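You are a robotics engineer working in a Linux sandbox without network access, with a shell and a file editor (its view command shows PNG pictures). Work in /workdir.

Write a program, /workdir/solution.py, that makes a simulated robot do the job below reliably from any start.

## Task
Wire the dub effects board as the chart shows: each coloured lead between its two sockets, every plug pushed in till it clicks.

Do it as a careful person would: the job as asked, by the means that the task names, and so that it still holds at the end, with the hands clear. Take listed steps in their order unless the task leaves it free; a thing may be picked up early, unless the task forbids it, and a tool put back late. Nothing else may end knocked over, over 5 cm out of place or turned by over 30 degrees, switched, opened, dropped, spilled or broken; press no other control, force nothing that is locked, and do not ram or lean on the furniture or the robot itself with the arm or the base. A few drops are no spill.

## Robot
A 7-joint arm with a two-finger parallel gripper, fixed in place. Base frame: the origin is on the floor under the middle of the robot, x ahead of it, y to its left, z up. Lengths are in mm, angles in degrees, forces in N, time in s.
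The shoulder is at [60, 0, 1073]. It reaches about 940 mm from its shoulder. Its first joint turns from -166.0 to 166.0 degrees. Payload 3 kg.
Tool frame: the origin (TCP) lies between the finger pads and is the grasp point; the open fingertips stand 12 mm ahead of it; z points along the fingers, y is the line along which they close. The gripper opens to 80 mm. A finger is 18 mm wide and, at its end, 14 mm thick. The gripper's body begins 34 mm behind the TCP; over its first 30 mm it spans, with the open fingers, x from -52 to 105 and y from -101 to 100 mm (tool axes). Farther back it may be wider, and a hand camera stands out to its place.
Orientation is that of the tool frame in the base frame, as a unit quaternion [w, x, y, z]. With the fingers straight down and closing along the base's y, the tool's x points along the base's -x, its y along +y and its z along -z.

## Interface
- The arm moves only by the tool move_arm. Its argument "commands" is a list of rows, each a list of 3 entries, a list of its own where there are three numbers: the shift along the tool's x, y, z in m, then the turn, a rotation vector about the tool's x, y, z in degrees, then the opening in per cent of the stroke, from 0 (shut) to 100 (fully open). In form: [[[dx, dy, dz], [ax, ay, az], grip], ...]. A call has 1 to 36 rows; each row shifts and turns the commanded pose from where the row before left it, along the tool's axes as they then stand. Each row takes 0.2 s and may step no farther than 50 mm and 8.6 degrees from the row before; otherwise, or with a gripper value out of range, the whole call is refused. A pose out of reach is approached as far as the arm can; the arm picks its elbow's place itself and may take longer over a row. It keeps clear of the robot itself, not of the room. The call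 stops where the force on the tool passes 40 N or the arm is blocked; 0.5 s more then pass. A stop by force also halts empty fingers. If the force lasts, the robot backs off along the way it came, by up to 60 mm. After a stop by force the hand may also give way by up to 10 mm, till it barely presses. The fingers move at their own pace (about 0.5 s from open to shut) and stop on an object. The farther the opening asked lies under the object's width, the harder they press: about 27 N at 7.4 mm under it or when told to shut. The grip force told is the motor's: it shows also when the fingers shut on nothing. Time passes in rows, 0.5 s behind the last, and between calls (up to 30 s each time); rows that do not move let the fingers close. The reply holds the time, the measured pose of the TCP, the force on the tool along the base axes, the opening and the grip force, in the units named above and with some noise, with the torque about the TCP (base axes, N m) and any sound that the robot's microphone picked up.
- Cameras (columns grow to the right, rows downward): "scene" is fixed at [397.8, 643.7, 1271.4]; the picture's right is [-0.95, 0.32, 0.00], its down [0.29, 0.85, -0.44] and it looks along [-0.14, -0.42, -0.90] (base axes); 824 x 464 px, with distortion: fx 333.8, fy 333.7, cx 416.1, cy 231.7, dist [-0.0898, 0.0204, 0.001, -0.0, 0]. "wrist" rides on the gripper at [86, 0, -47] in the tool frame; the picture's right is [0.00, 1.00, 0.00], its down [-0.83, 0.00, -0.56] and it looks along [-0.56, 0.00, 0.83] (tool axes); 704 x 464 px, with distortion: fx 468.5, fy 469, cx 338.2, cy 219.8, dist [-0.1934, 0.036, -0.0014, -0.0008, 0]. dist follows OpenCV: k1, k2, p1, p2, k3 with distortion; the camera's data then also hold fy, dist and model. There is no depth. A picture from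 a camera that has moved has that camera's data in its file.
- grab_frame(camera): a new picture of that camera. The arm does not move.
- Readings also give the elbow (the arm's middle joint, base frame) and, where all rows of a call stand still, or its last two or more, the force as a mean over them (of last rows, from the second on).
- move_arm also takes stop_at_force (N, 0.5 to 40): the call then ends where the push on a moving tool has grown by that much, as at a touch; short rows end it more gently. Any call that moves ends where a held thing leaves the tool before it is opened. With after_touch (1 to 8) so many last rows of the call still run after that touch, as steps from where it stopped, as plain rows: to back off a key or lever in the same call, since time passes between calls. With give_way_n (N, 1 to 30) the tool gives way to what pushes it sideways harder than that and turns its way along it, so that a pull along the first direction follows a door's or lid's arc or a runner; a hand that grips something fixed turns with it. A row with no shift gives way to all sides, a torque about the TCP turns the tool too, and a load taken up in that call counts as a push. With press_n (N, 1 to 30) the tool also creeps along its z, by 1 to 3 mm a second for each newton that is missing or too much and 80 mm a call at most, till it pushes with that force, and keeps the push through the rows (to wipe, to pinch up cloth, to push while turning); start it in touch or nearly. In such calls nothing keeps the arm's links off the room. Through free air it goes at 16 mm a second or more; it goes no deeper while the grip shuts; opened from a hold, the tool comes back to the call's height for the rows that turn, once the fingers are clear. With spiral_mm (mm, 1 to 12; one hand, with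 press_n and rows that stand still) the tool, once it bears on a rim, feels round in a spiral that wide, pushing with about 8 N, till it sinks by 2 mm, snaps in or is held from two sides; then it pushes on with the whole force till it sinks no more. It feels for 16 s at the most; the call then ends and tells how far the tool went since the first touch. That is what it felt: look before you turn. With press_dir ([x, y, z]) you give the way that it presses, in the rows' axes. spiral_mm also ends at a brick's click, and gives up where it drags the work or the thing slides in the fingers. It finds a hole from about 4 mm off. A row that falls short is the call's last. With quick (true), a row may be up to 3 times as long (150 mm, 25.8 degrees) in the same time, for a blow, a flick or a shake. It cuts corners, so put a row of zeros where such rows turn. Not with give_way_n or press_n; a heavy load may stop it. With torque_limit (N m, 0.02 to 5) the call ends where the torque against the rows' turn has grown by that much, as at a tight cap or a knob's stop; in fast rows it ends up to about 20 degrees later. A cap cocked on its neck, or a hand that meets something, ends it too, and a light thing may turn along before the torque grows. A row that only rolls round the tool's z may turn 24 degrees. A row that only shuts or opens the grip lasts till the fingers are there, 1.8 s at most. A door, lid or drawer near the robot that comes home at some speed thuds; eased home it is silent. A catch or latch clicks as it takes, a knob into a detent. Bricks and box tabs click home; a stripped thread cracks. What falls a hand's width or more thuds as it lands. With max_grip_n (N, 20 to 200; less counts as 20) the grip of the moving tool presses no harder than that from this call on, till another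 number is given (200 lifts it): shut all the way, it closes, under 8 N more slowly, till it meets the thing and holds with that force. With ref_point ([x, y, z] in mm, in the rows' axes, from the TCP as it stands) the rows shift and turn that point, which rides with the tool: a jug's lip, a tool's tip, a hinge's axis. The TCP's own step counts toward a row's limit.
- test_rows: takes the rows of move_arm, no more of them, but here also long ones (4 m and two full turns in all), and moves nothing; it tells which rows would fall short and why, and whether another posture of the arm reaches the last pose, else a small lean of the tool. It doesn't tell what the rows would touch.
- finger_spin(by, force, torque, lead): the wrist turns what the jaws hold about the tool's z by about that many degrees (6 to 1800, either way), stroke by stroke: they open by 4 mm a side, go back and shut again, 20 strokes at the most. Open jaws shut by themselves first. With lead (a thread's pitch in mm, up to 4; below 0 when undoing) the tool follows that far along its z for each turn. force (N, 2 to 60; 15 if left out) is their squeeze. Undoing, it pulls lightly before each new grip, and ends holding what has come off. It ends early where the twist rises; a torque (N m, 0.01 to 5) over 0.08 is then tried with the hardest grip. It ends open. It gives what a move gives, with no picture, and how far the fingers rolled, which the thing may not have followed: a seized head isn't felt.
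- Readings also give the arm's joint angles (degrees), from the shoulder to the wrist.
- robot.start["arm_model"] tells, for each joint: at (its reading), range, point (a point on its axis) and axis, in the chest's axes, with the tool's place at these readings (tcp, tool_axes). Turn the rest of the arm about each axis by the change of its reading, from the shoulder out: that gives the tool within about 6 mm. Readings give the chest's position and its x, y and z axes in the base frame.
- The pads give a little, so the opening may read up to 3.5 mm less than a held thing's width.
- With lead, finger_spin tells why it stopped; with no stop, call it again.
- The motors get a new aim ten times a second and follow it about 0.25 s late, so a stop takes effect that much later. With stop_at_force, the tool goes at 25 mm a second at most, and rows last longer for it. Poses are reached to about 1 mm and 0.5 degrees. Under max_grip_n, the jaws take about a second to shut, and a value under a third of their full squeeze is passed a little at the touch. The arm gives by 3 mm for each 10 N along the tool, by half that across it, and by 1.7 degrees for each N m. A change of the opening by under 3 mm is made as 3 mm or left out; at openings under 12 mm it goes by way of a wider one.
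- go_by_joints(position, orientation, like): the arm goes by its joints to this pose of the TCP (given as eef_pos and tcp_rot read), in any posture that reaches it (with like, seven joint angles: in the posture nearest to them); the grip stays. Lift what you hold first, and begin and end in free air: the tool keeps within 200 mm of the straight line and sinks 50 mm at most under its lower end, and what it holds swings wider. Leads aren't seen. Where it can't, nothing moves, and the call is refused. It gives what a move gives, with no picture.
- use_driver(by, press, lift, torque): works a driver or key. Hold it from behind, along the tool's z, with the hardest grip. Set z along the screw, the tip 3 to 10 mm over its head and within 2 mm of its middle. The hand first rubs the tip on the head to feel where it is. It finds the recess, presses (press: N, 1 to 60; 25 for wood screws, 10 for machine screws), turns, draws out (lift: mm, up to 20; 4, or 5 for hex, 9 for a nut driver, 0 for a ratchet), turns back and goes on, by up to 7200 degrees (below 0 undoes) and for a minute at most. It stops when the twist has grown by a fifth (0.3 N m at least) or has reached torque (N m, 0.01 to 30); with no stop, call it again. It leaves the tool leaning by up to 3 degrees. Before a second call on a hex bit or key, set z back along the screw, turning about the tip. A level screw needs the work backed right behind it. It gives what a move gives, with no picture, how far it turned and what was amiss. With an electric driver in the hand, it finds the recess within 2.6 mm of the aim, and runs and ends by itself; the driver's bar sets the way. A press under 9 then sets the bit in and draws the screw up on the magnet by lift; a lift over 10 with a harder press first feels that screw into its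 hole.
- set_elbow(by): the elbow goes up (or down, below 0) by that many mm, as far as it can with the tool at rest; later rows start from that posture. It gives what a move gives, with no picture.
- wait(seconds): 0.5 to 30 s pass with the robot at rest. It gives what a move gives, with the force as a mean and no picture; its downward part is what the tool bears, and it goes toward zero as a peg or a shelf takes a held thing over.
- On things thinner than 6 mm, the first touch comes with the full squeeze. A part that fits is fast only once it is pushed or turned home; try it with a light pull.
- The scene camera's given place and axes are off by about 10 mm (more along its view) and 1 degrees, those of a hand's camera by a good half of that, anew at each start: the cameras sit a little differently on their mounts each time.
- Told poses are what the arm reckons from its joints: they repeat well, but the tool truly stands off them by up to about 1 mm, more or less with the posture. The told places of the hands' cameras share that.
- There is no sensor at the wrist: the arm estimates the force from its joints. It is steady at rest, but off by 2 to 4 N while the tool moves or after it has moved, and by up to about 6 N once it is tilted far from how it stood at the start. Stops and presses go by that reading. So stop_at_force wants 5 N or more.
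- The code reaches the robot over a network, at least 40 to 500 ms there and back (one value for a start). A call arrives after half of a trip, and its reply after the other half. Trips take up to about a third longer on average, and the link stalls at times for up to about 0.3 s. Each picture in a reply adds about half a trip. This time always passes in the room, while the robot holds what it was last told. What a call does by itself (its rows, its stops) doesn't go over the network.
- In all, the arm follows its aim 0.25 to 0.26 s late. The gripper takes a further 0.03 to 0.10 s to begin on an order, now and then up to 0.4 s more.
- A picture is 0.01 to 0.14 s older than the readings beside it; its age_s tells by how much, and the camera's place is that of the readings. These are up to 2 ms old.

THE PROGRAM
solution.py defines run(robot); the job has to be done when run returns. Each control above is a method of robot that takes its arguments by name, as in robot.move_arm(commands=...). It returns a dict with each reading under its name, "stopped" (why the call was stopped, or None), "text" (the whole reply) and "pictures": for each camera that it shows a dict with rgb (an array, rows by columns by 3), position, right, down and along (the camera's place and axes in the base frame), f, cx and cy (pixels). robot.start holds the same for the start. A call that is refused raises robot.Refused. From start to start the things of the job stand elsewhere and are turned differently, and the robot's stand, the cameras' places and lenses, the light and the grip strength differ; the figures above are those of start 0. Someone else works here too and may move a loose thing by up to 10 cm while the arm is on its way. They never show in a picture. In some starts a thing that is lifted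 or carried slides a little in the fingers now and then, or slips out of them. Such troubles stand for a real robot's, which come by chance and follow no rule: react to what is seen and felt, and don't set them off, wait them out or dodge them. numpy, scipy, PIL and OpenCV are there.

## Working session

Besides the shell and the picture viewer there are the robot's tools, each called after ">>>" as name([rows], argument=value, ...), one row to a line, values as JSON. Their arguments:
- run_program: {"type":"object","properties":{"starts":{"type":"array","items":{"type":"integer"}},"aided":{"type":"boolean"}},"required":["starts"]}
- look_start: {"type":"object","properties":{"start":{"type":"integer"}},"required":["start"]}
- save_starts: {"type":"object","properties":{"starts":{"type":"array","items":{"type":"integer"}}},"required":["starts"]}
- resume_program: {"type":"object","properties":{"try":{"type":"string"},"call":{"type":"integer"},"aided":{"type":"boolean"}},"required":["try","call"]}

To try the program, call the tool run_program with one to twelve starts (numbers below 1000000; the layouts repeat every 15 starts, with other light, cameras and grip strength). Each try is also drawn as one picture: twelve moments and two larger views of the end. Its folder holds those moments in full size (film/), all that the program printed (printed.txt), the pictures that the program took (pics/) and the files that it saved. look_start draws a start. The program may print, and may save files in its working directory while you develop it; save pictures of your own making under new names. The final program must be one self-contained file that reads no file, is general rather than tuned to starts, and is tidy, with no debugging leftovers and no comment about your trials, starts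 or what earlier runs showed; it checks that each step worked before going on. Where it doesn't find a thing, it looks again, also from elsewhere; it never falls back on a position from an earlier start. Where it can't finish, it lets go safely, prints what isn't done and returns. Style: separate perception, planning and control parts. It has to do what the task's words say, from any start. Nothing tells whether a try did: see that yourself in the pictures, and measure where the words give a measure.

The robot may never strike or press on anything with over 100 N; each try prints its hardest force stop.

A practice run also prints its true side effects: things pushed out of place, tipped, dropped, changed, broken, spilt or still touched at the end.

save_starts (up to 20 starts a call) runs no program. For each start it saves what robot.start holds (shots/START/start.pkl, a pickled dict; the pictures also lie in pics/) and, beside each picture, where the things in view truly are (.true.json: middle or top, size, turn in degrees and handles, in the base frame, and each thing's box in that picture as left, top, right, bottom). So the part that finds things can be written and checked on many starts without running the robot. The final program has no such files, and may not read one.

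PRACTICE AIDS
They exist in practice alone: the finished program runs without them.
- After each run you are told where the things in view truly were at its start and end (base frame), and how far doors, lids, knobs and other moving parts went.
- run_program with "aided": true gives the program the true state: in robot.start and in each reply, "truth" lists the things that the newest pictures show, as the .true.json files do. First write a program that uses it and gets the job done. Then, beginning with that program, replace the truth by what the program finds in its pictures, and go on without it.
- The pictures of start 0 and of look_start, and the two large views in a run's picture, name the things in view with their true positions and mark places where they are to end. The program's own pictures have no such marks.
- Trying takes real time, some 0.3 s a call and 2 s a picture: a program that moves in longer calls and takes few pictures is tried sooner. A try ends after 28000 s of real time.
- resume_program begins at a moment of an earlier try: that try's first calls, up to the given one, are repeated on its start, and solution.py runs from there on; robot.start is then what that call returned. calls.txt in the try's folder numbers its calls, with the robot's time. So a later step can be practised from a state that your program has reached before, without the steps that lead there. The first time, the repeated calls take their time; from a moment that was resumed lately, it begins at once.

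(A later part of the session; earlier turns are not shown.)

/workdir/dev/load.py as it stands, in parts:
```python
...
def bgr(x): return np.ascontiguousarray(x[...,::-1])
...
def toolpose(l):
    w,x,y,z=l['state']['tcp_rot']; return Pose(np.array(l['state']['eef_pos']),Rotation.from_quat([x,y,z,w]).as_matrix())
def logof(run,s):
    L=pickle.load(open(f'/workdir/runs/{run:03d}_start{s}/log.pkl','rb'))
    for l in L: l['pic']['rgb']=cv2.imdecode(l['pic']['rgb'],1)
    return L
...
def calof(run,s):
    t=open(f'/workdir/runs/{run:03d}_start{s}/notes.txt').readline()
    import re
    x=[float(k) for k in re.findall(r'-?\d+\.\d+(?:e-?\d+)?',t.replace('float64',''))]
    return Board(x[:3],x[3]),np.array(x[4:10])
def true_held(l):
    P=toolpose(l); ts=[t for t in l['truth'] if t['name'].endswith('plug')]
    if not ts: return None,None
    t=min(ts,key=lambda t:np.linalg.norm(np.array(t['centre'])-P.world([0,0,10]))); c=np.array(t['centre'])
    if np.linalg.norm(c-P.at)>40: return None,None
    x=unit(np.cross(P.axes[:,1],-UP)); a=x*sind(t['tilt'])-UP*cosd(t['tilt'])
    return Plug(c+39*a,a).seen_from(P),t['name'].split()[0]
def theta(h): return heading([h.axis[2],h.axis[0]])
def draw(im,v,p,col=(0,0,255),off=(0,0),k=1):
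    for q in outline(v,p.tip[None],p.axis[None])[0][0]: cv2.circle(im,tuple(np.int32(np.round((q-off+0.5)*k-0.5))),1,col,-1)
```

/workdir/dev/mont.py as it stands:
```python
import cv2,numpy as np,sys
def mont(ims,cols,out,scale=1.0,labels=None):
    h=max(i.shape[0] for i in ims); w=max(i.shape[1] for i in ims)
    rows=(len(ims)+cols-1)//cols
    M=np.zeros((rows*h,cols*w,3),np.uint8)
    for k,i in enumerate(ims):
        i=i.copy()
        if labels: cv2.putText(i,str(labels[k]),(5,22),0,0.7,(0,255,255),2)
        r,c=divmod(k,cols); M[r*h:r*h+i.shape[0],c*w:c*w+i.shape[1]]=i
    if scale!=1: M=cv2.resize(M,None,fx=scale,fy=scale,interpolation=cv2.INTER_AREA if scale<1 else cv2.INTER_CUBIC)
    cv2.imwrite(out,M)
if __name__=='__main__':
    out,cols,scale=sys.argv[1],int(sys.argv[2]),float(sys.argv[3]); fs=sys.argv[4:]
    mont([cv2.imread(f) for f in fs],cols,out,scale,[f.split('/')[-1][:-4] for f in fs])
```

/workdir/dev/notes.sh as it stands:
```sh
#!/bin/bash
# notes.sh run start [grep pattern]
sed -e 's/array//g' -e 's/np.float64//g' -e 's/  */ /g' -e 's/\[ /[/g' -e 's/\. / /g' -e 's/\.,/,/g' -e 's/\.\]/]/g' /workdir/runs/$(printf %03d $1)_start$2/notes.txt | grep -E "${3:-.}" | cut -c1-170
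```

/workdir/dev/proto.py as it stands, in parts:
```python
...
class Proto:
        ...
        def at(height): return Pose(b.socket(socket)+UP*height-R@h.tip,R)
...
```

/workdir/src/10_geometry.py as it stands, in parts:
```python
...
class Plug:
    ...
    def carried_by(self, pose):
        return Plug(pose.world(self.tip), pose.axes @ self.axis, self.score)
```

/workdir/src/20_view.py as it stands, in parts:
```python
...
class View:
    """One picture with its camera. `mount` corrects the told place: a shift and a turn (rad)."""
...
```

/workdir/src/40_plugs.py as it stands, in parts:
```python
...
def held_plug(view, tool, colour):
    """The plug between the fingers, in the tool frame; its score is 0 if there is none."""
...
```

>>> run_program(starts=[0,7,27,19], aided=true)

```text
start 0: the program ran to its end; ended at 690 s after 408 calls; force stops 2, the hardest at 40 N; side effects: none; picture: runs/010_start0/film.png
truly, at the start (base frame, mm): green patch lead middle [153.0, 749.0, 733.0]; green plug middle [38.0, 724.0, 737.0], turned -68.0 degrees; green plug middle [53.0, 687.0, 737.0], turned -68.0 degrees; white patch lead middle [246.0, 746.0, 733.0]; white plug middle [143.0, 688.0, 737.0], turned -51.0 degrees; white plug middle [168.0, 657.0, 737.0], turned -51.0 degrees; red patch lead middle [309.0, 645.0, 733.0]; red plug middle [207.0, 616.0, 737.0], turned -80.0 degrees; red plug middle [213.0, 577.0, 737.0], turned -80.0 degrees; blue patch lead middle [596.0, 309.0, 733.0]; blue plug middle [508.0, 231.0, 737.0], turned -37.0 degrees; blue plug middle [539.0, 206.0, 737.0], turned -38.0 degrees; yellow patch lead middle [659.0, 202.0, 733.0]; yellow plug middle [558.0, 143.0, 737.0], turned -50.0 degrees; yellow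 plug middle [583.0, 112.0, 737.0], turned -50.0 degrees
truly, at the end (base frame, mm): green patch lead middle [404.0, 438.0, 810.0]; green plug middle [421.0, 529.0, 779.0], turned 31.0 degrees; green plug middle [451.0, 386.0, 780.0], turned 89.0 degrees; white patch lead middle [581.0, 310.0, 813.0]; white plug middle [516.0, 321.0, 779.0], turned -118.0 degrees; white plug middle [529.0, 381.0, 778.0], turned -115.0 degrees; red patch lead middle [230.0, 548.0, 781.0]; red plug middle [321.0, 516.0, 780.0], turned 31.0 degrees; red plug middle [219.0, 685.0, 737.0], turned 143.0 degrees; blue patch lead middle [534.0, 394.0, 802.0]; blue plug middle [500.0, 450.0, 779.0], turned 178.0 degrees; blue plug middle [488.0, 350.0, 779.0], turned -150.0 degrees; yellow patch lead middle [300.0, 563.0, 816.0]; yellow plug middle [250.0, 658.0, 739.0], turned 41.0 degrees; yellow plug middle [382.0, 569.0, 779.0], turned 29.0 degrees; patch chart middle [601.0, 780.0, 863.0], turned -43.0 degrees
red failed AssertionError('lost') 71

start 7: the program ran to its end; ended at 590 s after 408 calls; force stops 0; side effects: none; picture: runs/010_start7/film.png
truly, at the start (base frame, mm): green patch lead middle [208.0, 739.0, 735.0]; green plug middle [100.0, 694.0, 737.0], turned -57.0 degrees; green plug middle [121.0, 659.0, 738.0], turned -55.0 degrees; white patch lead middle [194.0, 692.0, 733.0]; white plug middle [126.0, 595.0, 737.0], turned -26.0 degrees; white plug middle [163.0, 580.0, 737.0], turned -24.0 degrees; red patch lead middle [315.0, 620.0, 733.0]; red plug middle [233.0, 537.0, 737.0], turned -34.0 degrees; red plug middle [266.0, 514.0, 737.0], turned -34.0 degrees; blue patch lead middle [654.0, 246.0, 733.0]; blue plug middle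 [546.0, 200.0, 737.0], turned -57.0 degrees; blue plug middle [568.0, 167.0, 737.0], turned -57.0 degrees; yellow patch lead middle [830.0, 191.0, 733.0]; yellow plug middle [720.0, 150.0, 737.0], turned -60.0 degrees; yellow plug middle [740.0, 115.0, 737.0], turned -60.0 degrees
truly, at the end (base frame, mm): green patch lead middle [501.0, 429.0, 849.0]; green plug middle [457.0, 494.0, 780.0], turned 33.0 degrees; green plug middle [486.0, 351.0, 780.0], turned 150.0 degrees; white patch lead middle [620.0, 319.0, 822.0]; white plug middle [551.0, 286.0, 779.0], turned -118.0 degrees; white plug middle [576.0, 375.0, 780.0], turned 0.0 degrees; red patch lead middle [412.0, 493.0, 818.0]; red plug middle [356.0, 481.0, 779.0], turned 29.0 degrees; red plug middle [393.0, 444.0, 779.0], turned 150.0 degrees; blue patch lead middle [575.0, 357.0, 804.0]; blue plug middle [536.0, 415.0, 779.0], turned 119.0 degrees; blue plug middle [523.0, 314.0, 780.0], turned -149.0 degrees; yellow patch lead middle [375.0, 490.0, 865.0]; yellow plug middle [421.0, 416.0, 779.0], turned 1.0 degrees; yellow plug middle [417.0, 533.0, 779.0], turned 27.0 degrees

start 27: the program ran to its end; ended at 718 s after 410 calls; force stops 0; side effects: none; picture: runs/010_start27/film.png
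truly, at the start (base frame, mm): green patch lead middle [214.0, 741.0, 733.0]; green plug middle [111.0, 684.0, 737.0], turned -51.0 degrees; green plug middle [136.0, 653.0, 737.0], turned -51.0 degrees; white patch lead middle [299.0, 740.0, 733.0]; white plug middle [207.0, 667.0, 737.0], turned -42.0 degrees; white plug middle [236.0, 641.0, 737.0], turned -42.0 degrees; red patch lead middle [327.0, 606.0, 733.0]; red plug middle [222.0, 555.0, 737.0], turned -54.0 degrees; red plug middle [245.0, 523.0, 737.0], turned -54.0 degrees; blue patch lead middle [750.0, 291.0, 733.0]; blue plug middle [635.0, 265.0, 737.0], turned -67.0 degrees; blue plug middle [651.0, 228.0, 737.0], turned -67.0 degrees; yellow patch lead middle [840.0, 214.0, 733.0]; yellow plug middle [724.0, 195.0, 737.0], turned -71.0 degrees; yellow plug middle [737.0, 157.0, 737.0], turned -71.0 degrees
truly, at the end (base frame, mm): green patch lead middle [537.0, 465.0, 848.0]; green plug middle [492.0, 529.0, 780.0], turned 32.0 degrees; green plug middle [522.0, 386.0, 779.0], turned -179.0 degrees; white patch lead middle [655.0, 359.0, 836.0]; white plug middle [587.0, 321.0, 779.0], turned -118.0 degrees; white plug middle [611.0, 410.0, 779.0], turned -30.0 degrees; red patch lead middle [431.0, 545.0, 809.0]; red plug middle [392.0, 516.0, 780.0], turned 30.0 degrees; red plug middle [429.0, 480.0, 779.0], turned -121.0 degrees; blue patch lead middle [611.0, 392.0, 805.0]; blue plug middle [571.0, 450.0, 779.0], turned 119.0 degrees; blue plug middle [559.0, 350.0, 779.0], turned -120.0 degrees; yellow patch lead middle [409.0, 526.0, 864.0]; yellow plug middle [457.0, 452.0, 779.0], turned 1.0 degrees; yellow plug middle [452.0, 569.0, 779.0], turned 27.0 degrees; patch chart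 middle [749.0, 620.0, 863.0], turned -55.0 degrees

start 19: the program ran to its end; ended at 574 s after 354 calls; force stops 0; side effects: none; picture: runs/010_start19/film.png
truly, at the start (base frame, mm): green patch lead middle [231.0, 803.0, 733.0]; green plug middle [116.0, 781.0, 737.0], turned -69.0 degrees; green plug middle [130.0, 744.0, 737.0], turned -69.0 degrees; white patch lead middle [202.0, 690.0, 733.0]; white plug middle [94.0, 646.0, 737.0], turned -58.0 degrees; white plug middle [115.0, 612.0, 737.0], turned -58.0 degrees; red patch lead middle [310.0, 653.0, 733.0]; red plug middle [208.0, 595.0, 737.0], turned -51.0 degrees; red plug middle [233.0, 564.0, 737.0], turned -52.0 degrees; blue patch lead middle [656.0, 334.0, 733.0]; blue plug middle [566.0, 258.0, 737.0], turned -40.0 degrees; blue plug middle [596.0, 232.0, 737.0], turned -40.0 degrees; yellow patch lead middle [733.0, 254.0, 733.0]; yellow plug middle [642.0, 180.0, 737.0], turned -41.0 degrees; yellow plug middle [672.0, 154.0, 737.0], turned -41.0 degrees
truly, at the end (base frame, mm): green patch lead middle [399.0, 443.0, 810.0]; green plug middle [421.0, 529.0, 779.0], turned 32.0 degrees; green plug middle [451.0, 386.0, 779.0], turned 89.0 degrees; white patch lead middle [191.0, 696.0, 733.0]; white plug middle [101.0, 623.0, 737.0], turned -42.0 degrees; white plug middle [114.0, 611.0, 737.0], turned -52.0 degrees; red patch lead middle [298.0, 542.0, 814.0]; red plug middle [321.0, 516.0, 780.0], turned 31.0 degrees; red plug middle [358.0, 480.0, 779.0], turned 119.0 degrees; blue patch lead middle [544.0, 396.0, 826.0]; blue plug middle [500.0, 450.0, 779.0], turned 119.0 degrees; blue plug middle [488.0, 350.0, 780.0], turned -149.0 degrees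; yellow patch lead middle [382.0, 477.0, 816.0]; yellow plug middle [386.0, 451.0, 784.0], turned -60.0 degrees; yellow plug middle [382.0, 568.0, 779.0], turned 30.0 degrees
white failed AssertionError('lost') 185
```

```bash
cd /workdir && for s in 7 27; do echo "#### $s"; dev/notes.sh 10 $s '==|pushed|more|spiral|left|FAIL|elbow|found' | sed -e 's/gap.*q/q/'; done
```

```text
#### 7
== red
[42] pushed: t57.8 uvz [-109.69 0.54 802 ] F [-4.4 -2.5 12.1] q [46 29 10 125 6 26 -86] 
[43] more: t58.6 uvz [-109.55 0.54 799.9 ] F [-2.3 -4.2 12.6] q [46 29 10 124 6 26 -86] snap
[49] left: t68.9 uvz [-109.34 -0.23 980.7 ] F [0.1 -0.5 -0.7] q [43 8 13 123 8 48 -84] 
 found [(([-259, 45, -32]), 85, -163, 1.0)]
[81] spiral: t116.6 uvz [-61.89 0.15 796.3 ] F [-1.1 -1.4 3.1] q [20 33 30 124 -26 29 -66] stopped in row 5: it sank and bears again, or is held from two sides; 
[87] left: t126.2 uvz [-62.1 0.08 979.4 ] F [0.5 -0.8 -0.4] q [7 10 46 124 -5 49 -80] 
[89] elbow: t127.1 uvz [-62.24 0.22 979.3 ] F [0.5 -0.7 -0.3] q [7 10 46 124 -5 49 -80] 
== blue
[121] pushed: t172.3 uvz [111.84 0.2 798.2 ] F [-1.3 0 9.3] q [25 29 10 124 -21 27 97] snap
[127] left: t182.2 uvz [110.93 -0.72 979.9 ] F [0.2 -0.7 -0.9] q [21 8 15 123 -9 49 87] 
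 found [(([275, 29, -31]), 107, -30, 0.93)]
[158] pushed: t222.8 uvz [51.26 79.92 795.2 ] F [0.1 -4.4 9.9] q [51 38 -9 108 1 34 88] snap
[164] left: t233.0 uvz [50.27 79.78 979.4 ] F [0.2 0 -0.6] q [52 20 -10 106 -2 54 88] 
== white
[198] pushed: t284.6 uvz [151.58 0.51 797.6 ] F [-1.9 -4.4 11.6] q [32 30 -0 123 -18 26 92] 
[199] more: t285.4 uvz [151.8 0.44 795.2 ] F [-1.4 -3.7 12.1] q [32 30 -1 123 -18 26 92] snap
[205] left: t295.5 uvz [151.16 -0.2 980.7 ] F [0.3 -0.2 -1.9] q [30 8 2 122 -11 48 85] 
 found [(([322, -34, -31]), 80, 14, 1.0)]
[236] pushed: t338.5 uvz [106.98 80.52 804.3 ] F [-1.6 -1.6 15.4] q [62 42 -27 106 27 39 64] 
[237] more: t339.3 uvz [107.05 80.31 802.6 ] F [-1.1 -1.4 16.7] q [62 42 -27 106 27 39 64] 
[238] more: t340.1 uvz [107.05 80.59 800.9 ] F [-3 -2 18.4] q [62 42 -27 105 27 39 64] snap
[244] left: t350.1 uvz [106.91 79.89 980.1 ] F [1 -0.6 -1.1] q [67 24 -34 104 15 56 72] 
== green
[277] pushed: t395.8 uvz [-46.53 80.49 805.3 ] F [-1.7 -1.6 11.8] q [42 37 8 108 8 35 -94] 
[278] more: t396.6 uvz [-46.6 80.42 801.6 ] F [-0.9 -1.8 10.3] q [42 38 8 108 8 35 -94] snap
[284] left: t406.5 uvz [-46.6 79.57 980.9 ] F [0.9 0 -0.7] q [39 20 10 107 7 54 -91] 
 found [(([-200, 126, -24]), 67, -163, 0.84)]
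[315] pushed: t451.7 uvz [69.77 -0.18 796.8 ] F [-1.6 -1.4 12.8] q [21 30 16 125 -5 27 -96] 
[316] more: t452.4 uvz [69.42 0.17 794.7 ] F [-2.1 -1.1 14.7] q [21 30 16 125 -5 27 -96] snap
[322] left: t462.7 uvz [69.49 -0.61 980.5 ] F [0 -0.3 0.2] q [15 8 23 124 4 50 -100] 
== yellow
[356] pushed: t514.8 uvz [-105.29 80.66 802.2 ] F [-1.9 0.2 14.3] q [42 39 13 106 -4 35 -80] 
[357] more: t515.5 uvz [-105.36 80.45 800.1 ] F [-1.9 0.4 14.1] q [42 39 13 106 -4 35 -80] 
[358] more: t516.3 uvz [-105.22 80.45 797.5 ] F [-2.1 -0.2 14.8] q [42 39 13 106 -4 34 -80] snap
[364] left: t526.2 uvz [-104.3 79.81 980.4 ] F [0.7 0.1 0.2] q [39 21 17 105 -0 54 -80] 
 found [(([-301, 10, -32]), 93, -132, 1.0)]
[395] pushed: t570.6 uvz [-18.26 0.25 801.8 ] F [-0.1 -1.2 11.9] q [21 30 24 126 -18 27 -77] 
[396] more: t571.3 uvz [-18.05 0.32 799.9 ] F [-0.3 -1.6 12.5] q [22 30 24 126 -18 27 -77] snap
[402] left: t581.3 uvz [-17.7 -0.74 980.1 ] F [0.5 0.4 -0.8] q [13 8 35 125 -1 48 -87] 
[404] elbow: t582.3 uvz [-17.77 -0.81 979.7 ] F [0.4 0.4 -0.7] q [13 8 35 125 -1 48 -87] 
#### 27
== red
[42] pushed: t70.9 uvz [-113.1 -0.19 797.7 ] F [-1.4 -0.7 9.6] q [15 45 40 112 -34 36 -60] snap
[48] left: t82.8 uvz [-112.61 -0.26 979.8 ] F [1.6 0.1 -1.2] q [3 27 57 112 -18 52 -67] 
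[50] elbow: t84.8 uvz [-113.24 -0.19 979.9 ] F [0.3 1.9 0.2] q [18 20 39 112 -6 51 -76] 
 found [(([-302, 45, -20]), 61, -169, 0.99)]
[81] spiral: t141.4 uvz [-64.81 -0.17 794.6 ] F [0.5 -0.6 1.4] q [14 43 38 112 -38 38 -59] stopped in row 5: it sank and bears again, or is held from two sides; 
[87] left: t152.7 uvz [-65.09 -0.45 980.1 ] F [0.9 1.2 -0.2] q [3 24 53 112 -20 54 -69] 
[89] elbow: t155.1 uvz [-64.95 -0.45 979.7 ] F [2.2 0.4 -1.2] q [37 16 16 113 -2 52 -82] 
== blue
[121] pushed: t209.7 uvz [112.54 0.72 799.4 ] F [-3.1 -3.2 11.9] q [54 36 -17 114 5 31 80] 
[122] more: t210.7 uvz [112.39 0.58 797.6 ] F [-4.2 -2.8 13.7] q [54 36 -17 114 5 31 80] snap
[128] left: t222.5 uvz [112.96 -0.41 979.2 ] F [2.2 -0.2 1.5] q [57 16 -21 113 -2 51 83] 
 found [(([272, 41, -32]), 81, -12, 1.0)]
[159] pushed: t273.4 uvz [52.35 80.02 795.7 ] F [-1.1 -3.5 10.5] q [73 52 -34 94 27 43 74] 
[160] more: t274.4 uvz [52.42 80.23 794 ] F [-3.6 -6.6 13.4] q [73 52 -34 94 27 44 75] snap
[166] left: t286.4 uvz [51.79 79.6 979.5 ] F [1.4 -1.9 -0.2] q [79 35 -43 93 18 60 78] 
[168] elbow: t288.5 uvz [51.93 79.74 979.6 ] F [0.8 1.1 0.7] q [62 30 -22 94 3 58 86] 
== white
[201] pushed: t351.3 uvz [148.46 1.07 814.8 ] F [-3.3 0.6 10 ] q [35 33 -2 113 -2 33 80] 
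[202] more: t352.3 uvz [148.46 0.93 812.4 ] F [-3.6 -0.5 10.1] q [35 34 -2 113 -2 33 80] 
[203] more: t353.3 uvz [148.53 0.86 809.5 ] F [-3 0.3 12.4] q [35 34 -2 113 -2 33 80] snap
[209] left: t364.8 uvz [147.61 -0.77 981.4 ] F [2.8 0 -0.4] q [35 16 -2 111 -2 52 79] 
 found [(([300, -40, -28]), 80, 15, 0.99)]
[240] pushed: t416.8 uvz [103.26 80.96 814.8 ] F [-6.9 -4.6 25.1] q [60 47 -26 93 23 45 70] 
[241] more: t417.8 uvz [103.34 80.75 808.2 ] F [-3.7 -1.6 15.5] q [60 48 -26 93 24 44 70] 
[242] more: t418.8 uvz [103.19 80.89 806.3 ] F [-4.5 -3.3 17.6] q [60 48 -26 93 24 44 70] 
[243] more: t419.8 uvz [103.34 80.89 804.6 ] F [-1.7 -3 17.3] q [60 48 -26 93 24 44 70] snap
[249] left: t431.5 uvz [102.84 80.82 969.2 ] F [1 0.2 1.1] q [63 33 -31 92 16 59 74] 
== green
[282] pushed: t487.0 uvz [-51.24 80.04 797 ] F [-1 0.9 10.6] q [39 45 11 95 3 40 -90] snap
[288] left: t498.8 uvz [-51.24 79.47 978.9 ] F [3 -0.1 -1.8] q [37 29 14 93 3 58 -87] 
 found [(([-211, 125, -23]), 78, -164, 0.92)]
[319] pushed: t554.1 uvz [71.17 -0.13 796.9 ] F [-1.1 1.8 12.2] q [21 36 18 114 -7 32 -93] snap
[325] left: t566.0 uvz [73.08 -1.89 977.8 ] F [0.6 0.4 -1.5] q [15 16 24 113 -0 53 -96] 
== yellow
[359] pushed: t628.4 uvz [-106.32 80.29 800 ] F [-4.9 -2.5 15.7] q [37 47 18 94 -4 40 -82] 
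[360] more: t629.4 uvz [-106.32 80.01 797.8 ] F [-5.6 -2.2 16.5] q [37 47 18 93 -4 40 -82] 
[361] more: t630.4 uvz [-106.18 80.29 795.2 ] F [-4.6 0.4 15.7] q [37 48 18 93 -4 40 -82] snap
[367] left: t642.5 uvz [-104.2 79.59 978.8 ] F [-0.2 1.6 -1.1] q [33 31 23 92 -1 57 -81] 
 found [(([-304, 21, -31]), 89, -133, 0.96)]
[398] pushed: t696.0 uvz [-19.69 0.2 799.9 ] F [-4 1.5 13.3] q [21 37 25 115 -15 32 -80] 
[399] more: t697.0 uvz [-19.76 0.13 798.3 ] F [-2 0.9 13.6] q [21 37 25 115 -15 32 -80] snap
[405] left: t708.9 uvz [-18.91 -0.16 979.4 ] F [1.4 0.9 -2.1] q [14 17 35 114 -4 51 -85] 
```

```bash
cd /workdir && dev/notes.sh 10 0 | sed -n '2,58p'; echo ....; dev/notes.sh 10 0 | tail -32; echo; dev/notes.sh 10 19 | grep -A14 '== white'
```

```text
== red
 truth [(([-269, -9, -33]), 90, -35), (([-238, -32, -33]), 90, -35)]
 again [-268.9 -9.7 -33 ] 0.93
 truth [(([-269, -9, -33]), 90, -35), (([-238, -32, -33]), 90, -35)]
[19] down: t27.1 uvz [-261.24 0.17 742.7 ] F [1.4 0.9 0.8] gap 29.5 q [78 45 -3 104 4 31 63] 
 truth [(([-269, -9, -33]), 90, -35), (([-238, -32, -33]), 90, -35)]
[21] grip: t28.6 uvz [-261.17 0.1 742.6 ] F [1.4 0.8 0.8] gap 13.6 q [78 45 -3 104 4 31 63] 
 held [12.1 -0 4.25] theta 90 s at z5.7/x0 51.1
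[24] by wall: t35.4 uvz [-233.31 -34.68 827.4 ] F [-1.4 0.1 -0.2] gap 13.6 q [23 40 46 125 -12 18 -64] 
[27] pivoted: t43.7 uvz [-198.38 -35.03 816.1 ] F [-4.8 4.5 0.1] gap 14.1 q [59 33 18 112 -34 51 -35] 
 held [-3.43 0.04 17.81] theta 5 s at z5.7/x0 50.8
[32] hanging: t52.3 uvz [-308.27 -0.23 1129.4 ] F [-0.2 1.6 -0.6] gap 14.1 q [54 22 32 84 -12 78 -50] 
 truth [(([-312, -0, 342]), 5, 76), (([-373, -13, 91]), 17, -57)]
 truth [(([-122, -0, 112]), 5, 76), (([-351, -12, -20]), 84, -91)]
[37] over SAMPLER OUT: t61.6 uvz [-112.82 -0.34 834.3 ] F [0.2 -0.9 0.6] gap 14.1 q [38 28 23 122 -11 31 -67] 
 held [-3.74 0.11 17.68] theta 5 s at z5.7/x0 50.6
 truth [(([-118, -1, 47]), 0, 75), (([-349, -12, -22]), 90, -119)]
[41] entered: t64.7 uvz [-112.89 0.29 818.5 ] F [1.9 2.3 2 ] gap 14.1 q [39 30 22 122 -12 29 -66] 
[42] pushed: t66.8 uvz [-113.03 0.86 796.6 ] F [0.2 0.4 10.1] gap 14.1 q [40 33 21 121 -14 27 -65] snap
[48] left: t78.0 uvz [-113.39 -0.62 979.4 ] F [0.8 2.1 -0.9] gap 24.2 q [33 12 30 120 -2 48 -72] 
 truth [(([-119, 1, 10]), 1, 75), (([-349, -8, -22]), 91, -134)]
 truth [(([-119, 1, 10]), 1, 75), (([-349, -8, -22]), 91, -134)]
 found [(([-349, -8, -23]), 92, 137, 0.98)]
 truth [(([-119, 1, 10]), 1, 75), (([-349, -8, -22]), 91, -134)]
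 again [-348.8 -8.4 -23.1] 0.85
 truth [(([-119, 1, 10]), 1, 75), (([-349, -8, -22]), 91, -134)]
[61] down: t100.6 uvz [-340.97 -15.29 757 ] F [0.5 0.7 2 ] gap 30.1 q [47 58 40 94 -49 47 -163] stopped in row 5: the force on the tool changed by as much as was asked; t
 truth [(([-119, 1, 10]), 1, 75), (([-351, -7, -24]), 94, -136)]
[63] grip: t102.0 uvz [-340.69 -16.71 757.3 ] F [-0.2 0.1 1 ] gap 13.4 q [47 58 40 94 -49 47 -163] 
 held [12.99 0.01 10.8 ] theta 94 s at z5.7/x0 51.6
[66] by wall: t108.9 uvz [-231.34 -35.95 831.8 ] F [0 0.3 1.8] gap 13.4 q [29 36 42 126 3 18 -75] 
[69] pivoted: t117.7 uvz [-195.98 -35.32 821.7 ] F [-0.1 0.6 0.3] gap 0.0 q [67 32 9 112 -29 51 -39] stopped in row 31: the held thing left the tool; the commanded pose i
FAILED AssertionError('lost')
== blue
 truth [(([216, -69, -33]), 90, 8), (([255, -65, -33]), 90, 7)]
 again [255.5 -65 -32.6] 0.92
 truth [(([216, -69, -33]), 90, 8), (([255, -65, -33]), 90, 7)]
[82] down: t135.2 uvz [254.55 -54.05 743.7 ] F [0.1 0.7 0.3] gap 29.9 q [32 34 -6 128 12 19 -37] 
 truth [(([216, -69, -33]), 90, 8), (([255, -65, -33]), 90, 7)]
[84] grip: t136.7 uvz [254.48 -53.98 743.8 ] F [0.1 0.8 0.3] gap 13.9 q [32 34 -6 128 12 19 -37] 
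 held [10.96 -0 6.27] theta 91 s at z5.7/x0 49.9
[87] by wall: t142.7 uvz [232.17 -36.54 829.9 ] F [1.3 0.5 1.3] gap 13.9 q [87 38 -52 133 11 21 76] 
[90] pivoted: t151.1 uvz [197.03 -35.41 817.3 ] F [2.9 -3.6 1.3] gap 14.1 q [47 27 -20 124 41 45 40] 
 held [-6.15 -0.02 18.41] theta 6 s at z5.7/x0 51.0
[95] hanging: t159.8 uvz [307.55 -1.27 1130.8 ] F [-0.6 1.3 -0.3] gap 14.1 q [56 9 -37 101 6 72 62] 
 truth [(([373, 9, 107]), 5, 146), (([313, -2, 341]), 6, -106)]
 truth [(([279, 7, -9]), 39, 146), (([124, -1, 111]), 6, -106)]
[100] over ECHO IN: t169.1 uvz [110.06 -0.51 835.6 ] F [0.5 0.5 0.9] gap 14.1 q [68 25 -26 127 10 30 81] 
 held [-5.36 0.1 19.27] theta 7 s at z5.7/x0 51.8
 truth [(([294, 79, -31]), 81, 127), (([117, -1, 47]), 1, -106)]
[104] entered: t172.2 uvz [110.2 0.05 820.8 ] F [0.9 1.8 0.3] gap 14.1 q [68 27 -26 127 10 28 82] 
[105] pushed: t174.3 uvz [110.27 0.69 800 ] F [0.1 -1 10.4] gap 13.9 q [67 30 -24 126 11 26 81] 
[106] more: t175.3 uvz [110.41 0.55 797.4 ] F [-0.5 -0.8 10.4] gap 13.9 q [67 31 -24 126 11 26 81] snap
[112] left: t186.6 uvz [110.76 -1.08 980.9 ] F [-0.6 0.6 -2.3] gap 24.0 q [73 8 -31 125 -4 48 89] 
 truth [(([293, 81, -32]), 84, 141), (([118, 0, 9]), 1, -106)]
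 truth [(([293, 81, -32]), 84, 141), (([118, 0, 9]), 1, -106)]
 found [(([293, 80, -32]), 84, 57, 1.0)]
....
 truth [(([-257, 54, -31]), 81, 82), (([-110, 81, 45]), 1, 74)]
[349] entered: t595.0 uvz [-103.82 81.59 826 ] F [0.6 1.4 0.5] gap 14.1 q [70 37 -12 104 25 40 -94] stopped in row 4: the force on the tool changed by as much as was aske
[351] spiral: t600.2 uvz [-106.15 81.1 797.4 ] F [0.6 -0.2 2.9] gap 14.1 q [69 41 -11 103 25 37 -94] stopped in row 5: it sank and bears again, or is held from two sides;
[357] left: t610.8 uvz [-106.5 81.88 979.4 ] F [0.3 0.8 -1.3] gap 24.0 q [72 23 -15 102 16 55 -86] 
 truth [(([-258, 55, -31]), 81, 90), (([-112, 81, 9]), 1, 74)]
 truth [(([-258, 55, -31]), 81, 90), (([-112, 81, 9]), 1, 74)]
 found [(([-257, 54, -30]), 83, 163, 0.99)]
 truth [(([-258, 55, -31]), 81, 90), (([-112, 81, 9]), 1, 74)]
 again [-257.9 54.7 -30.7] 0.72
 truth [(([-258, 55, -31]), 81, 90), (([-112, 81, 9]), 1, 74)]
[370] down: t632.9 uvz [-246.22 51.12 743.3 ] F [0.4 -0.1 0.9] gap 29.9 q [100 57 -32 92 41 44 113] 
 truth [(([-258, 55, -31]), 81, 90), (([-112, 81, 9]), 1, 74)]
[372] grip: t634.4 uvz [-246.43 51.05 743.5 ] F [0.6 -0.2 0.7] gap 13.6 q [101 57 -32 92 41 44 113] 
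 held [12.08 -0.02 4.37] theta 81 s at z5.7/x0 50.7
[375] by wall: t638.4 uvz [-244.61 41.01 849.8 ] F [-0.4 0.8 0.2] gap 13.6 q [128 91 -90 92 89 92 119] 
[378] pivoted: t640.7 uvz [-244.61 41.15 849.6 ] F [-0.4 0.8 0.1] gap 13.6 q [128 91 -90 92 89 92 119] 
 held [12.08 -0.12 4.27] theta 81 s at z5.7/x0 50.7
[383] over FILTER OUT: t645.9 uvz [-251.27 38.9 919.7 ] F [0.4 1 -1.5] gap 13.6 q [128 86 -94 91 84 96 119] 
 held [12.24 -0.15 4.06] theta 81 s at z5.7/x0 50.8
 truth [(([-261, 46, 145]), 78, 77), (([-112, 81, 9]), 0, 74)]
[387] entered: t652.3 uvz [-245.62 33.23 914.1 ] F [-0.2 0 0.3] gap 13.6 q [125 96 -102 90 95 108 119] 
[389] spiral: t665.4 uvz [-245 24.68 834.5 ] F [0.6 -0.8 1.3] gap 13.6 q [128 99 -94 93 98 101 119] 
[390] pushed: t668.5 uvz [-245.57 24.82 788.9 ] F [-0.2 1.4 0.9] gap 13.6 q [127 84 -77 92 83 82 119] 
[391] more: t669.5 uvz [-245.57 24.68 786.6 ] F [-0.7 1.4 0.4] gap 13.6 q [127 84 -76 92 84 82 119] 
[392] more: t670.4 uvz [-245.78 24.61 783.8 ] F [0.2 0.8 0.5] gap 13.6 q [126 84 -76 92 84 82 119] 
[393] more: t671.3 uvz [-245.92 24.61 781.2 ] F [1.4 0.4 0.9] gap 13.6 q [126 85 -76 92 84 82 119] 
[394] more: t672.3 uvz [-245.57 24.96 779.1 ] F [1.4 0.5 0.5] gap 13.6 q [127 86 -77 92 85 82 119] 
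[395] more: t673.2 uvz [-245.43 24.96 776.4 ] F [1.6 0.3 1.4] gap 13.6 q [126 86 -76 92 85 82 119] 
[396] more: t674.1 uvz [-245.64 24.89 773.7 ] F [1.1 0.1 1.5] gap 13.6 q [126 86 -76 92 85 82 119] 
[402] left: t685.7 uvz [-245.5 25.03 979.3 ] F [0.6 -0.2 -0.9] gap 23.5 q [127 84 -100 90 83 106 118] 
 truth [(([-269, 51, -31]), 81, 86), (([-112, 81, 9]), 0, 74)]
[404] elbow: t687.1 uvz [-245.64 24.89 979.3 ] F [0.6 -0.2 -1 ] gap 23.5 q [127 84 -100 90 83 106 118] 

== white
 truth [(([-370, -68, -33]), 90, -13), (([-331, -78, -32]), 90, -11)]
 again [-369.6 -66.9 -32.2] 0.62
 truth [(([-370, -68, -33]), 90, -13), (([-331, -78, -32]), 90, -11)]
[175] down: t277.4 uvz [-367.93 -55.17 743.4 ] F [-0.6 -0.8 1.5] gap 30.0 q [84 47 2 100 -2 33 54] 
 truth [(([-370, -68, -33]), 90, -13), (([-331, -78, -32]), 90, -11)]
[177] grip: t279.0 uvz [-367.86 -55.24 743.4 ] F [-0.6 -0.8 1.5] gap 13.7 q [84 47 2 100 -2 33 54] 
 held [24.1 0 76.69] theta 90 s at z5.7/x0 63.4
[180] by wall: t285.2 uvz [-213.63 -35.14 898.9 ] F [-2.1 -0.7 0.8] gap 0.0 q [19 27 51 128 7 26 -76] 
[183] pivoted: t293.8 uvz [-221.05 -34.5 894.8 ] F [-0.3 -0.1 1.4] gap 0.0 q [55 28 26 108 -32 62 -36] 
FAILED AssertionError('lost')
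== green
 truth [(([-450, 43, -33]), 90, -24), (([-414, 26, -33]), 90, -24)]
 again [-449.9 42.6 -32.7] 0.52
 truth [(([-450, 43, -33]), 90, -24), (([-414, 26, -33]), 90, -24)]
```

View /workdir/runs/010_start7/film.png

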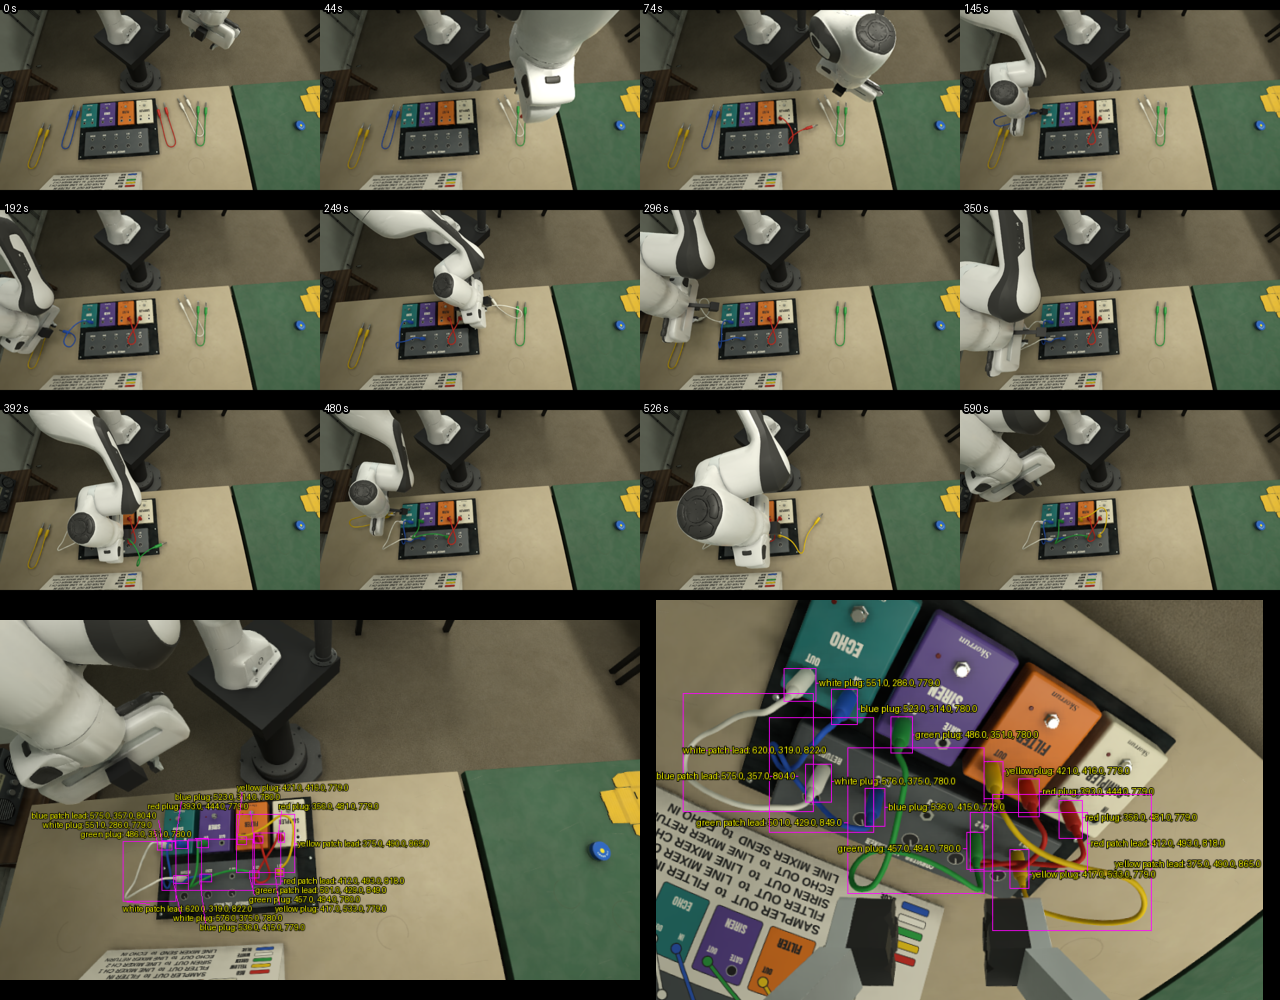

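```bash
cd /workdir && dev/notes.sh 10 19 | tail -22; cat > tmp/t12.py <<'EOF'
exec(open('/workdir/dev/load.py').read())
import time
def cases(runs):
    for run,s in runs:
        L=logof(run,s); b,m=calof(run,s)
        for l in L:
            if l['cam']=='wrist' and l['tag'] in('picked','pivoted','over') and l['state']['finger_gap']>10:
                T,c=true_held(l)
                if T is not None: yield run,s,l,T,c,View(l['pic'],m),toolpose(l)
if __name__=='__main__':
    ims=[];lab=[];E=[]
    for run,s,l,T,c,v,P in cases([(9,0),(10,0),(10,7),(10,27),(10,19)]):
        h=held_plug(v,P,c); e=h.tip-T.tip; E.append(np.r_[s,theta(T)>45,e,theta(h)-theta(T),h.score])
        if np.linalg.norm(e)>3.3 or abs(theta(h)-theta(T))>4:
            print(run,s,l['call'],l['tag'],c,f'sc{h.score:.2f} th {theta(T):.0f} {theta(h):.1f} dc',h.at(39)-T.at(39),'dtip',e)
            im=cv2.resize(bgr(v.rgb)[104:464,270:450],None,fx=1.3,fy=1.3,interpolation=cv2.INTER_CUBIC); im=np.uint8(255*(im/255)**0.7); draw(im,v,h.carried_by(P),off=(270,104),k=1.3); ims.append(im); lab.append(f"{s} {l['call']}")
    E=np.array(E); print(len(E))
    for s in np.unique(E[:,0]):
        for k in (0,1):
            x=E[(E[:,0]==s)&(E[:,1]==k),2:]; print(s,k,len(x),np.median(x,0),1.48*np.median(abs(x-np.median(x,0)),0))
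    if ims: mont(ims[:24],8,'tmp/a.png',1,lab)
EOF
python3 tmp/t12.py
```

```text
 truth [(([-274, 80, -31]), 81, 87), (([-112, 81, 9]), 1, 74)]
 found [(([-274, 79, -32]), 81, 157, 1.0)]
 truth [(([-274, 80, -31]), 81, 87), (([-112, 81, 9]), 1, 74)]
 again [-273.8 79.6 -31.7] 0.85
 truth [(([-274, 80, -31]), 81, 87), (([-112, 81, 9]), 1, 74)]
[322] down: t522.8 uvz [-263.94 74.48 743.9 ] F [-0.2 -0.6 2.2] gap 30.0 q [51 59 26 84 -32 45 -202] 
 truth [(([-274, 80, -31]), 81, 87), (([-112, 81, 9]), 1, 74)]
[324] grip: t524.2 uvz [-263.94 74.48 744.2 ] F [-0.2 -0.5 2.3] gap 13.7 q [51 59 26 84 -32 45 -202] 
 held [11.73 -0.01 4.62] theta 81 s at z5.7/x0 50.4
[327] by wall: t531.5 uvz [-230.53 -34.5 834.8 ] F [-0.7 -2.4 1.4] gap 13.7 q [48 29 25 124 31 22 -94] 
[330] pivoted: t539.0 uvz [-198.57 -35.35 815.2 ] F [-7.2 8.7 1.3] gap 14.1 q [87 32 -12 113 -14 46 -49] 
 held [-2.91 0.09 15.75] theta 6 s at z5.7/x0 48.7
[335] over FILTER OUT: t546.9 uvz [-21.29 0.16 832.6 ] F [-0.6 -0.6 1.3] gap 14.1 q [64 24 -10 126 20 31 -98] 
 held [-2.99 0.2 16.01] theta 7 s at z5.7/x0 48.9
 truth [(([-26, 0, 47]), 1, -15), (([-111, 80, 9]), 1, 75)]
[339] entered: t550.0 uvz [-21.14 0.3 816.9 ] F [-1.9 -0.1 2.8] gap 14.1 q [63 26 -10 125 24 30 -101] 
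[340] pushed: t552.0 uvz [-21.14 0.58 798.8 ] F [-3.7 -2.5 16.9] gap 14.1 q [62 29 -8 125 25 28 -102] 
[341] more: t553.0 uvz [-21.21 0.65 798.6 ] F [-4.6 -3.5 20.5] gap 14.1 q [62 29 -8 125 25 28 -102] 
[342] more: t553.9 uvz [-21.29 0.72 798.3 ] F [-5.8 -5.9 26.8] gap 14.1 q [62 29 -8 125 25 28 -102] 
[343] more: t554.8 uvz [-21.29 0.87 798.2 ] F [-6.9 -7.9 31.9] gap 14.1 q [62 29 -8 124 25 28 -103] 
[349] left: t565.7 uvz [-21.92 -0.34 979.3 ] F [-0.5 -0.8 0.7] gap 24.1 q [63 7 -11 124 12 48 -91] 
 truth [(([-26, 0, 14]), 0, -15), (([-111, 80, 9]), 1, 75)]
9 0 30 pivoted red sc1.05 th 4 13.4 dc [-3.47  0.91  2.83] dtip [2.82 0.51 1.86]
9 0 263 picked green sc0.99 th 66 51.3 dc [-3.92  0.86 -0.9 ] dtip [-9.12  1.02  7.64]
9 0 348 over yellow sc1.45 th 3 3.4 dc [-3.15  0.73  2.61] dtip [-2.59  0.99  2.58]
10 0 65 picked red sc1.18 th 94 89.6 dc [-2.42 -0.29  1.66] dtip [-2.33  0.29  4.66]
10 0 181 over white sc0.86 th 3 -3.0 dc [ 10.25  -0.25 -10.11] dtip [  6.44  -0.54 -10.13]
10 0 337 pivoted yellow sc1.45 th 7 9.2 dc [-3.65  0.41  2.93] dtip [-2.11  0.07  2.72]
10 0 374 picked yellow sc1.17 th 81 85.5 dc [ 0.35 -1.06 -0.07] dtip [ 0.69 -1.91 -3.06]
10 7 30 pivoted red sc1.16 th 3 4.6 dc [-3.05  0.13  3.19] dtip [-1.8   0.37  3.11]
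10 7 66 picked red sc0.98 th 81 87.2 dc [-0.02 -0.   -0.49] dtip [ 0.37  0.61 -4.41]
10 7 73 pivoted red sc1.29 th 3 14.1 dc [-3.26  0.13  2.8 ] dtip [4.25 0.3  1.68]
10 7 109 pivoted blue sc1.27 th 5 6.3 dc [-4.29  0.63  2.93] dtip [-3.45  0.7   2.84]
10 7 117 over blue sc1.40 th 5 6.3 dc [-3.54 -0.32  3.41] dtip [-2.6  -0.3   3.32]
10 7 151 pivoted blue sc1.41 th 5 6.4 dc [-4.16  0.44  2.98] dtip [-3.14  0.39  2.88]
10 7 194 over white sc0.91 th 8 2.9 dc [ 1.51  0.54 -2.68] dtip [-2.03 -0.46 -2.35]
10 7 232 over white sc0.66 th 1 107.7 dc [  6.36  -0.12 -20.3 ] dtip [ 43.02   0.26 -71.16]
10 7 258 picked green sc1.12 th 90 96.1 dc [-2.97 -0.38  2.05] dtip [-3.19 -0.34 -2.37]
10 7 265 pivoted green sc1.25 th 4 21.1 dc [-3.71 -0.47  3.82] dtip [ 7.58 -0.24  1.3 ]
10 7 273 over green sc1.27 th 9 11.5 dc [-4.31 -0.44  3.75] dtip [-2.67 -0.33  3.45]
10 7 308 pivoted green sc1.29 th 5 18.7 dc [-3.5  -0.13  3.21] dtip [5.57 0.1  1.29]
10 7 336 picked yellow sc1.36 th 90 86.8 dc [-1.9  -0.37  0.52] dtip [-1.96 -0.55  2.61]
10 7 343 pivoted yellow sc1.24 th 6 7.6 dc [-4.79  0.06  4.4 ] dtip [-3.62  0.3   4.26]
10 7 352 over yellow sc0.72 th 6 41.2 dc [ 2.58 -0.13 -7.6 ] dtip [ 24.24  -0.55 -17.04]
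10 7 381 picked yellow sc1.16 th 88 92.7 dc [-3.87 -0.76  3.01] dtip [-3.88 -0.42 -0.41]
10 7 388 pivoted yellow sc1.29 th 3 18.5 dc [-4.26 -0.05  3.71] dtip [6.01 0.3  1.74]
10 27 23 picked red sc1.23 th 91 96.1 dc [-3.1   0.55  2.18] dtip [-3.31  0.49 -1.35]
10 27 30 pivoted red sc1.28 th 8 22.0 dc [-4.18 -0.39  2.77] dtip [ 5.23 -0.46  0.28]
10 27 188 pivoted white sc1.04 th 2 -1.8 dc [-3.71 -0.43  3.31] dtip [-6.09 -0.61  3.31]
10 27 197 over white sc0.76 th 2 -22.7 dc [ 1.13  0.21 -0.58] dtip [-15.2    0.49  -3.57]
10 27 236 over white sc0.68 th 3 99.6 dc [ 4.88  0.33 -4.09] dtip [ 41.52  -0.55 -49.59]
10 27 270 pivoted green sc1.30 th 8 -0.2 dc [-1.09 -0.28  0.24] dtip [-6.69 -0.04  0.63]
10 27 305 picked green sc1.27 th 73 77.0 dc [ 0.06 -0.21 -0.81] dtip [ 0.77 -0.11 -3.44]
10 27 312 pivoted green sc1.27 th 6 19.7 dc [-3.32  0.13  1.36] dtip [ 5.72  0.32 -0.7 ]
10 27 315 over green sc1.26 th 6 -4.7 dc [-1.31 -0.28  1.04] dtip [-8.67  0.05  1.12]
10 27 355 over yellow sc0.96 th 11 26.8 dc [ 3.5   0.18 -3.47] dtip [13.72  1.21 -6.98]
10 19 244 picked green sc1.02 th 86 93.5 dc [-0.47 -0.1   0.32] dtip [-0.44 -0.02 -4.81]
10 19 254 over green sc1.38 th 3 4.2 dc [-3.92  0.15  2.99] dtip [-2.89  0.11  2.93]
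10 19 287 pivoted yellow sc1.34 th 4 5.6 dc [-3.5  -0.52  2.42] dtip [-2.36 -0.62  2.33]
10 19 326 picked yellow sc1.04 th 81 90.3 dc [ 0.77  0.49 -0.15] dtip [ 1.25  0.92 -6.54]
10 19 333 pivoted yellow sc1.26 th 6 -4.2 dc [-0.81  0.12  1.27] dtip [-7.84  0.32  1.39]
136
0.0 0 32 [-1.17  0.16  0.92  1.05  1.27] [0.81 0.53 0.99 0.55 0.18]
0.0 1 20 [-0.67 -0.17  0.8  -1.42  1.31] [0.92 0.5  0.65 0.62 0.1 ]
7.0 0 20 [-1.64  0.18  1.84  1.63  1.28] [2.05 0.41 1.52 1.52 0.18]
7.0 1 10 [-1.19 -0.25  0.02  2.56  1.3 ] [1.49 0.39 2.1  5.3  0.09]
19.0 0 16 [-1.34  0.31  1.54  1.11  1.29] [1.02 0.49 0.52 0.56 0.12]
19.0 1 8 [ 0.2   0.1  -0.88  0.72  1.18] [0.76 0.44 1.67 2.97 0.19]
27.0 0 20 [-1.4   0.16  0.61  1.4   1.29] [1.93 0.4  0.9  1.19 0.16]
27.0 1 10 [-0.87  0.09 -0.78 -0.3   1.29] [1.22 0.44 1.4  3.3  0.12]
```

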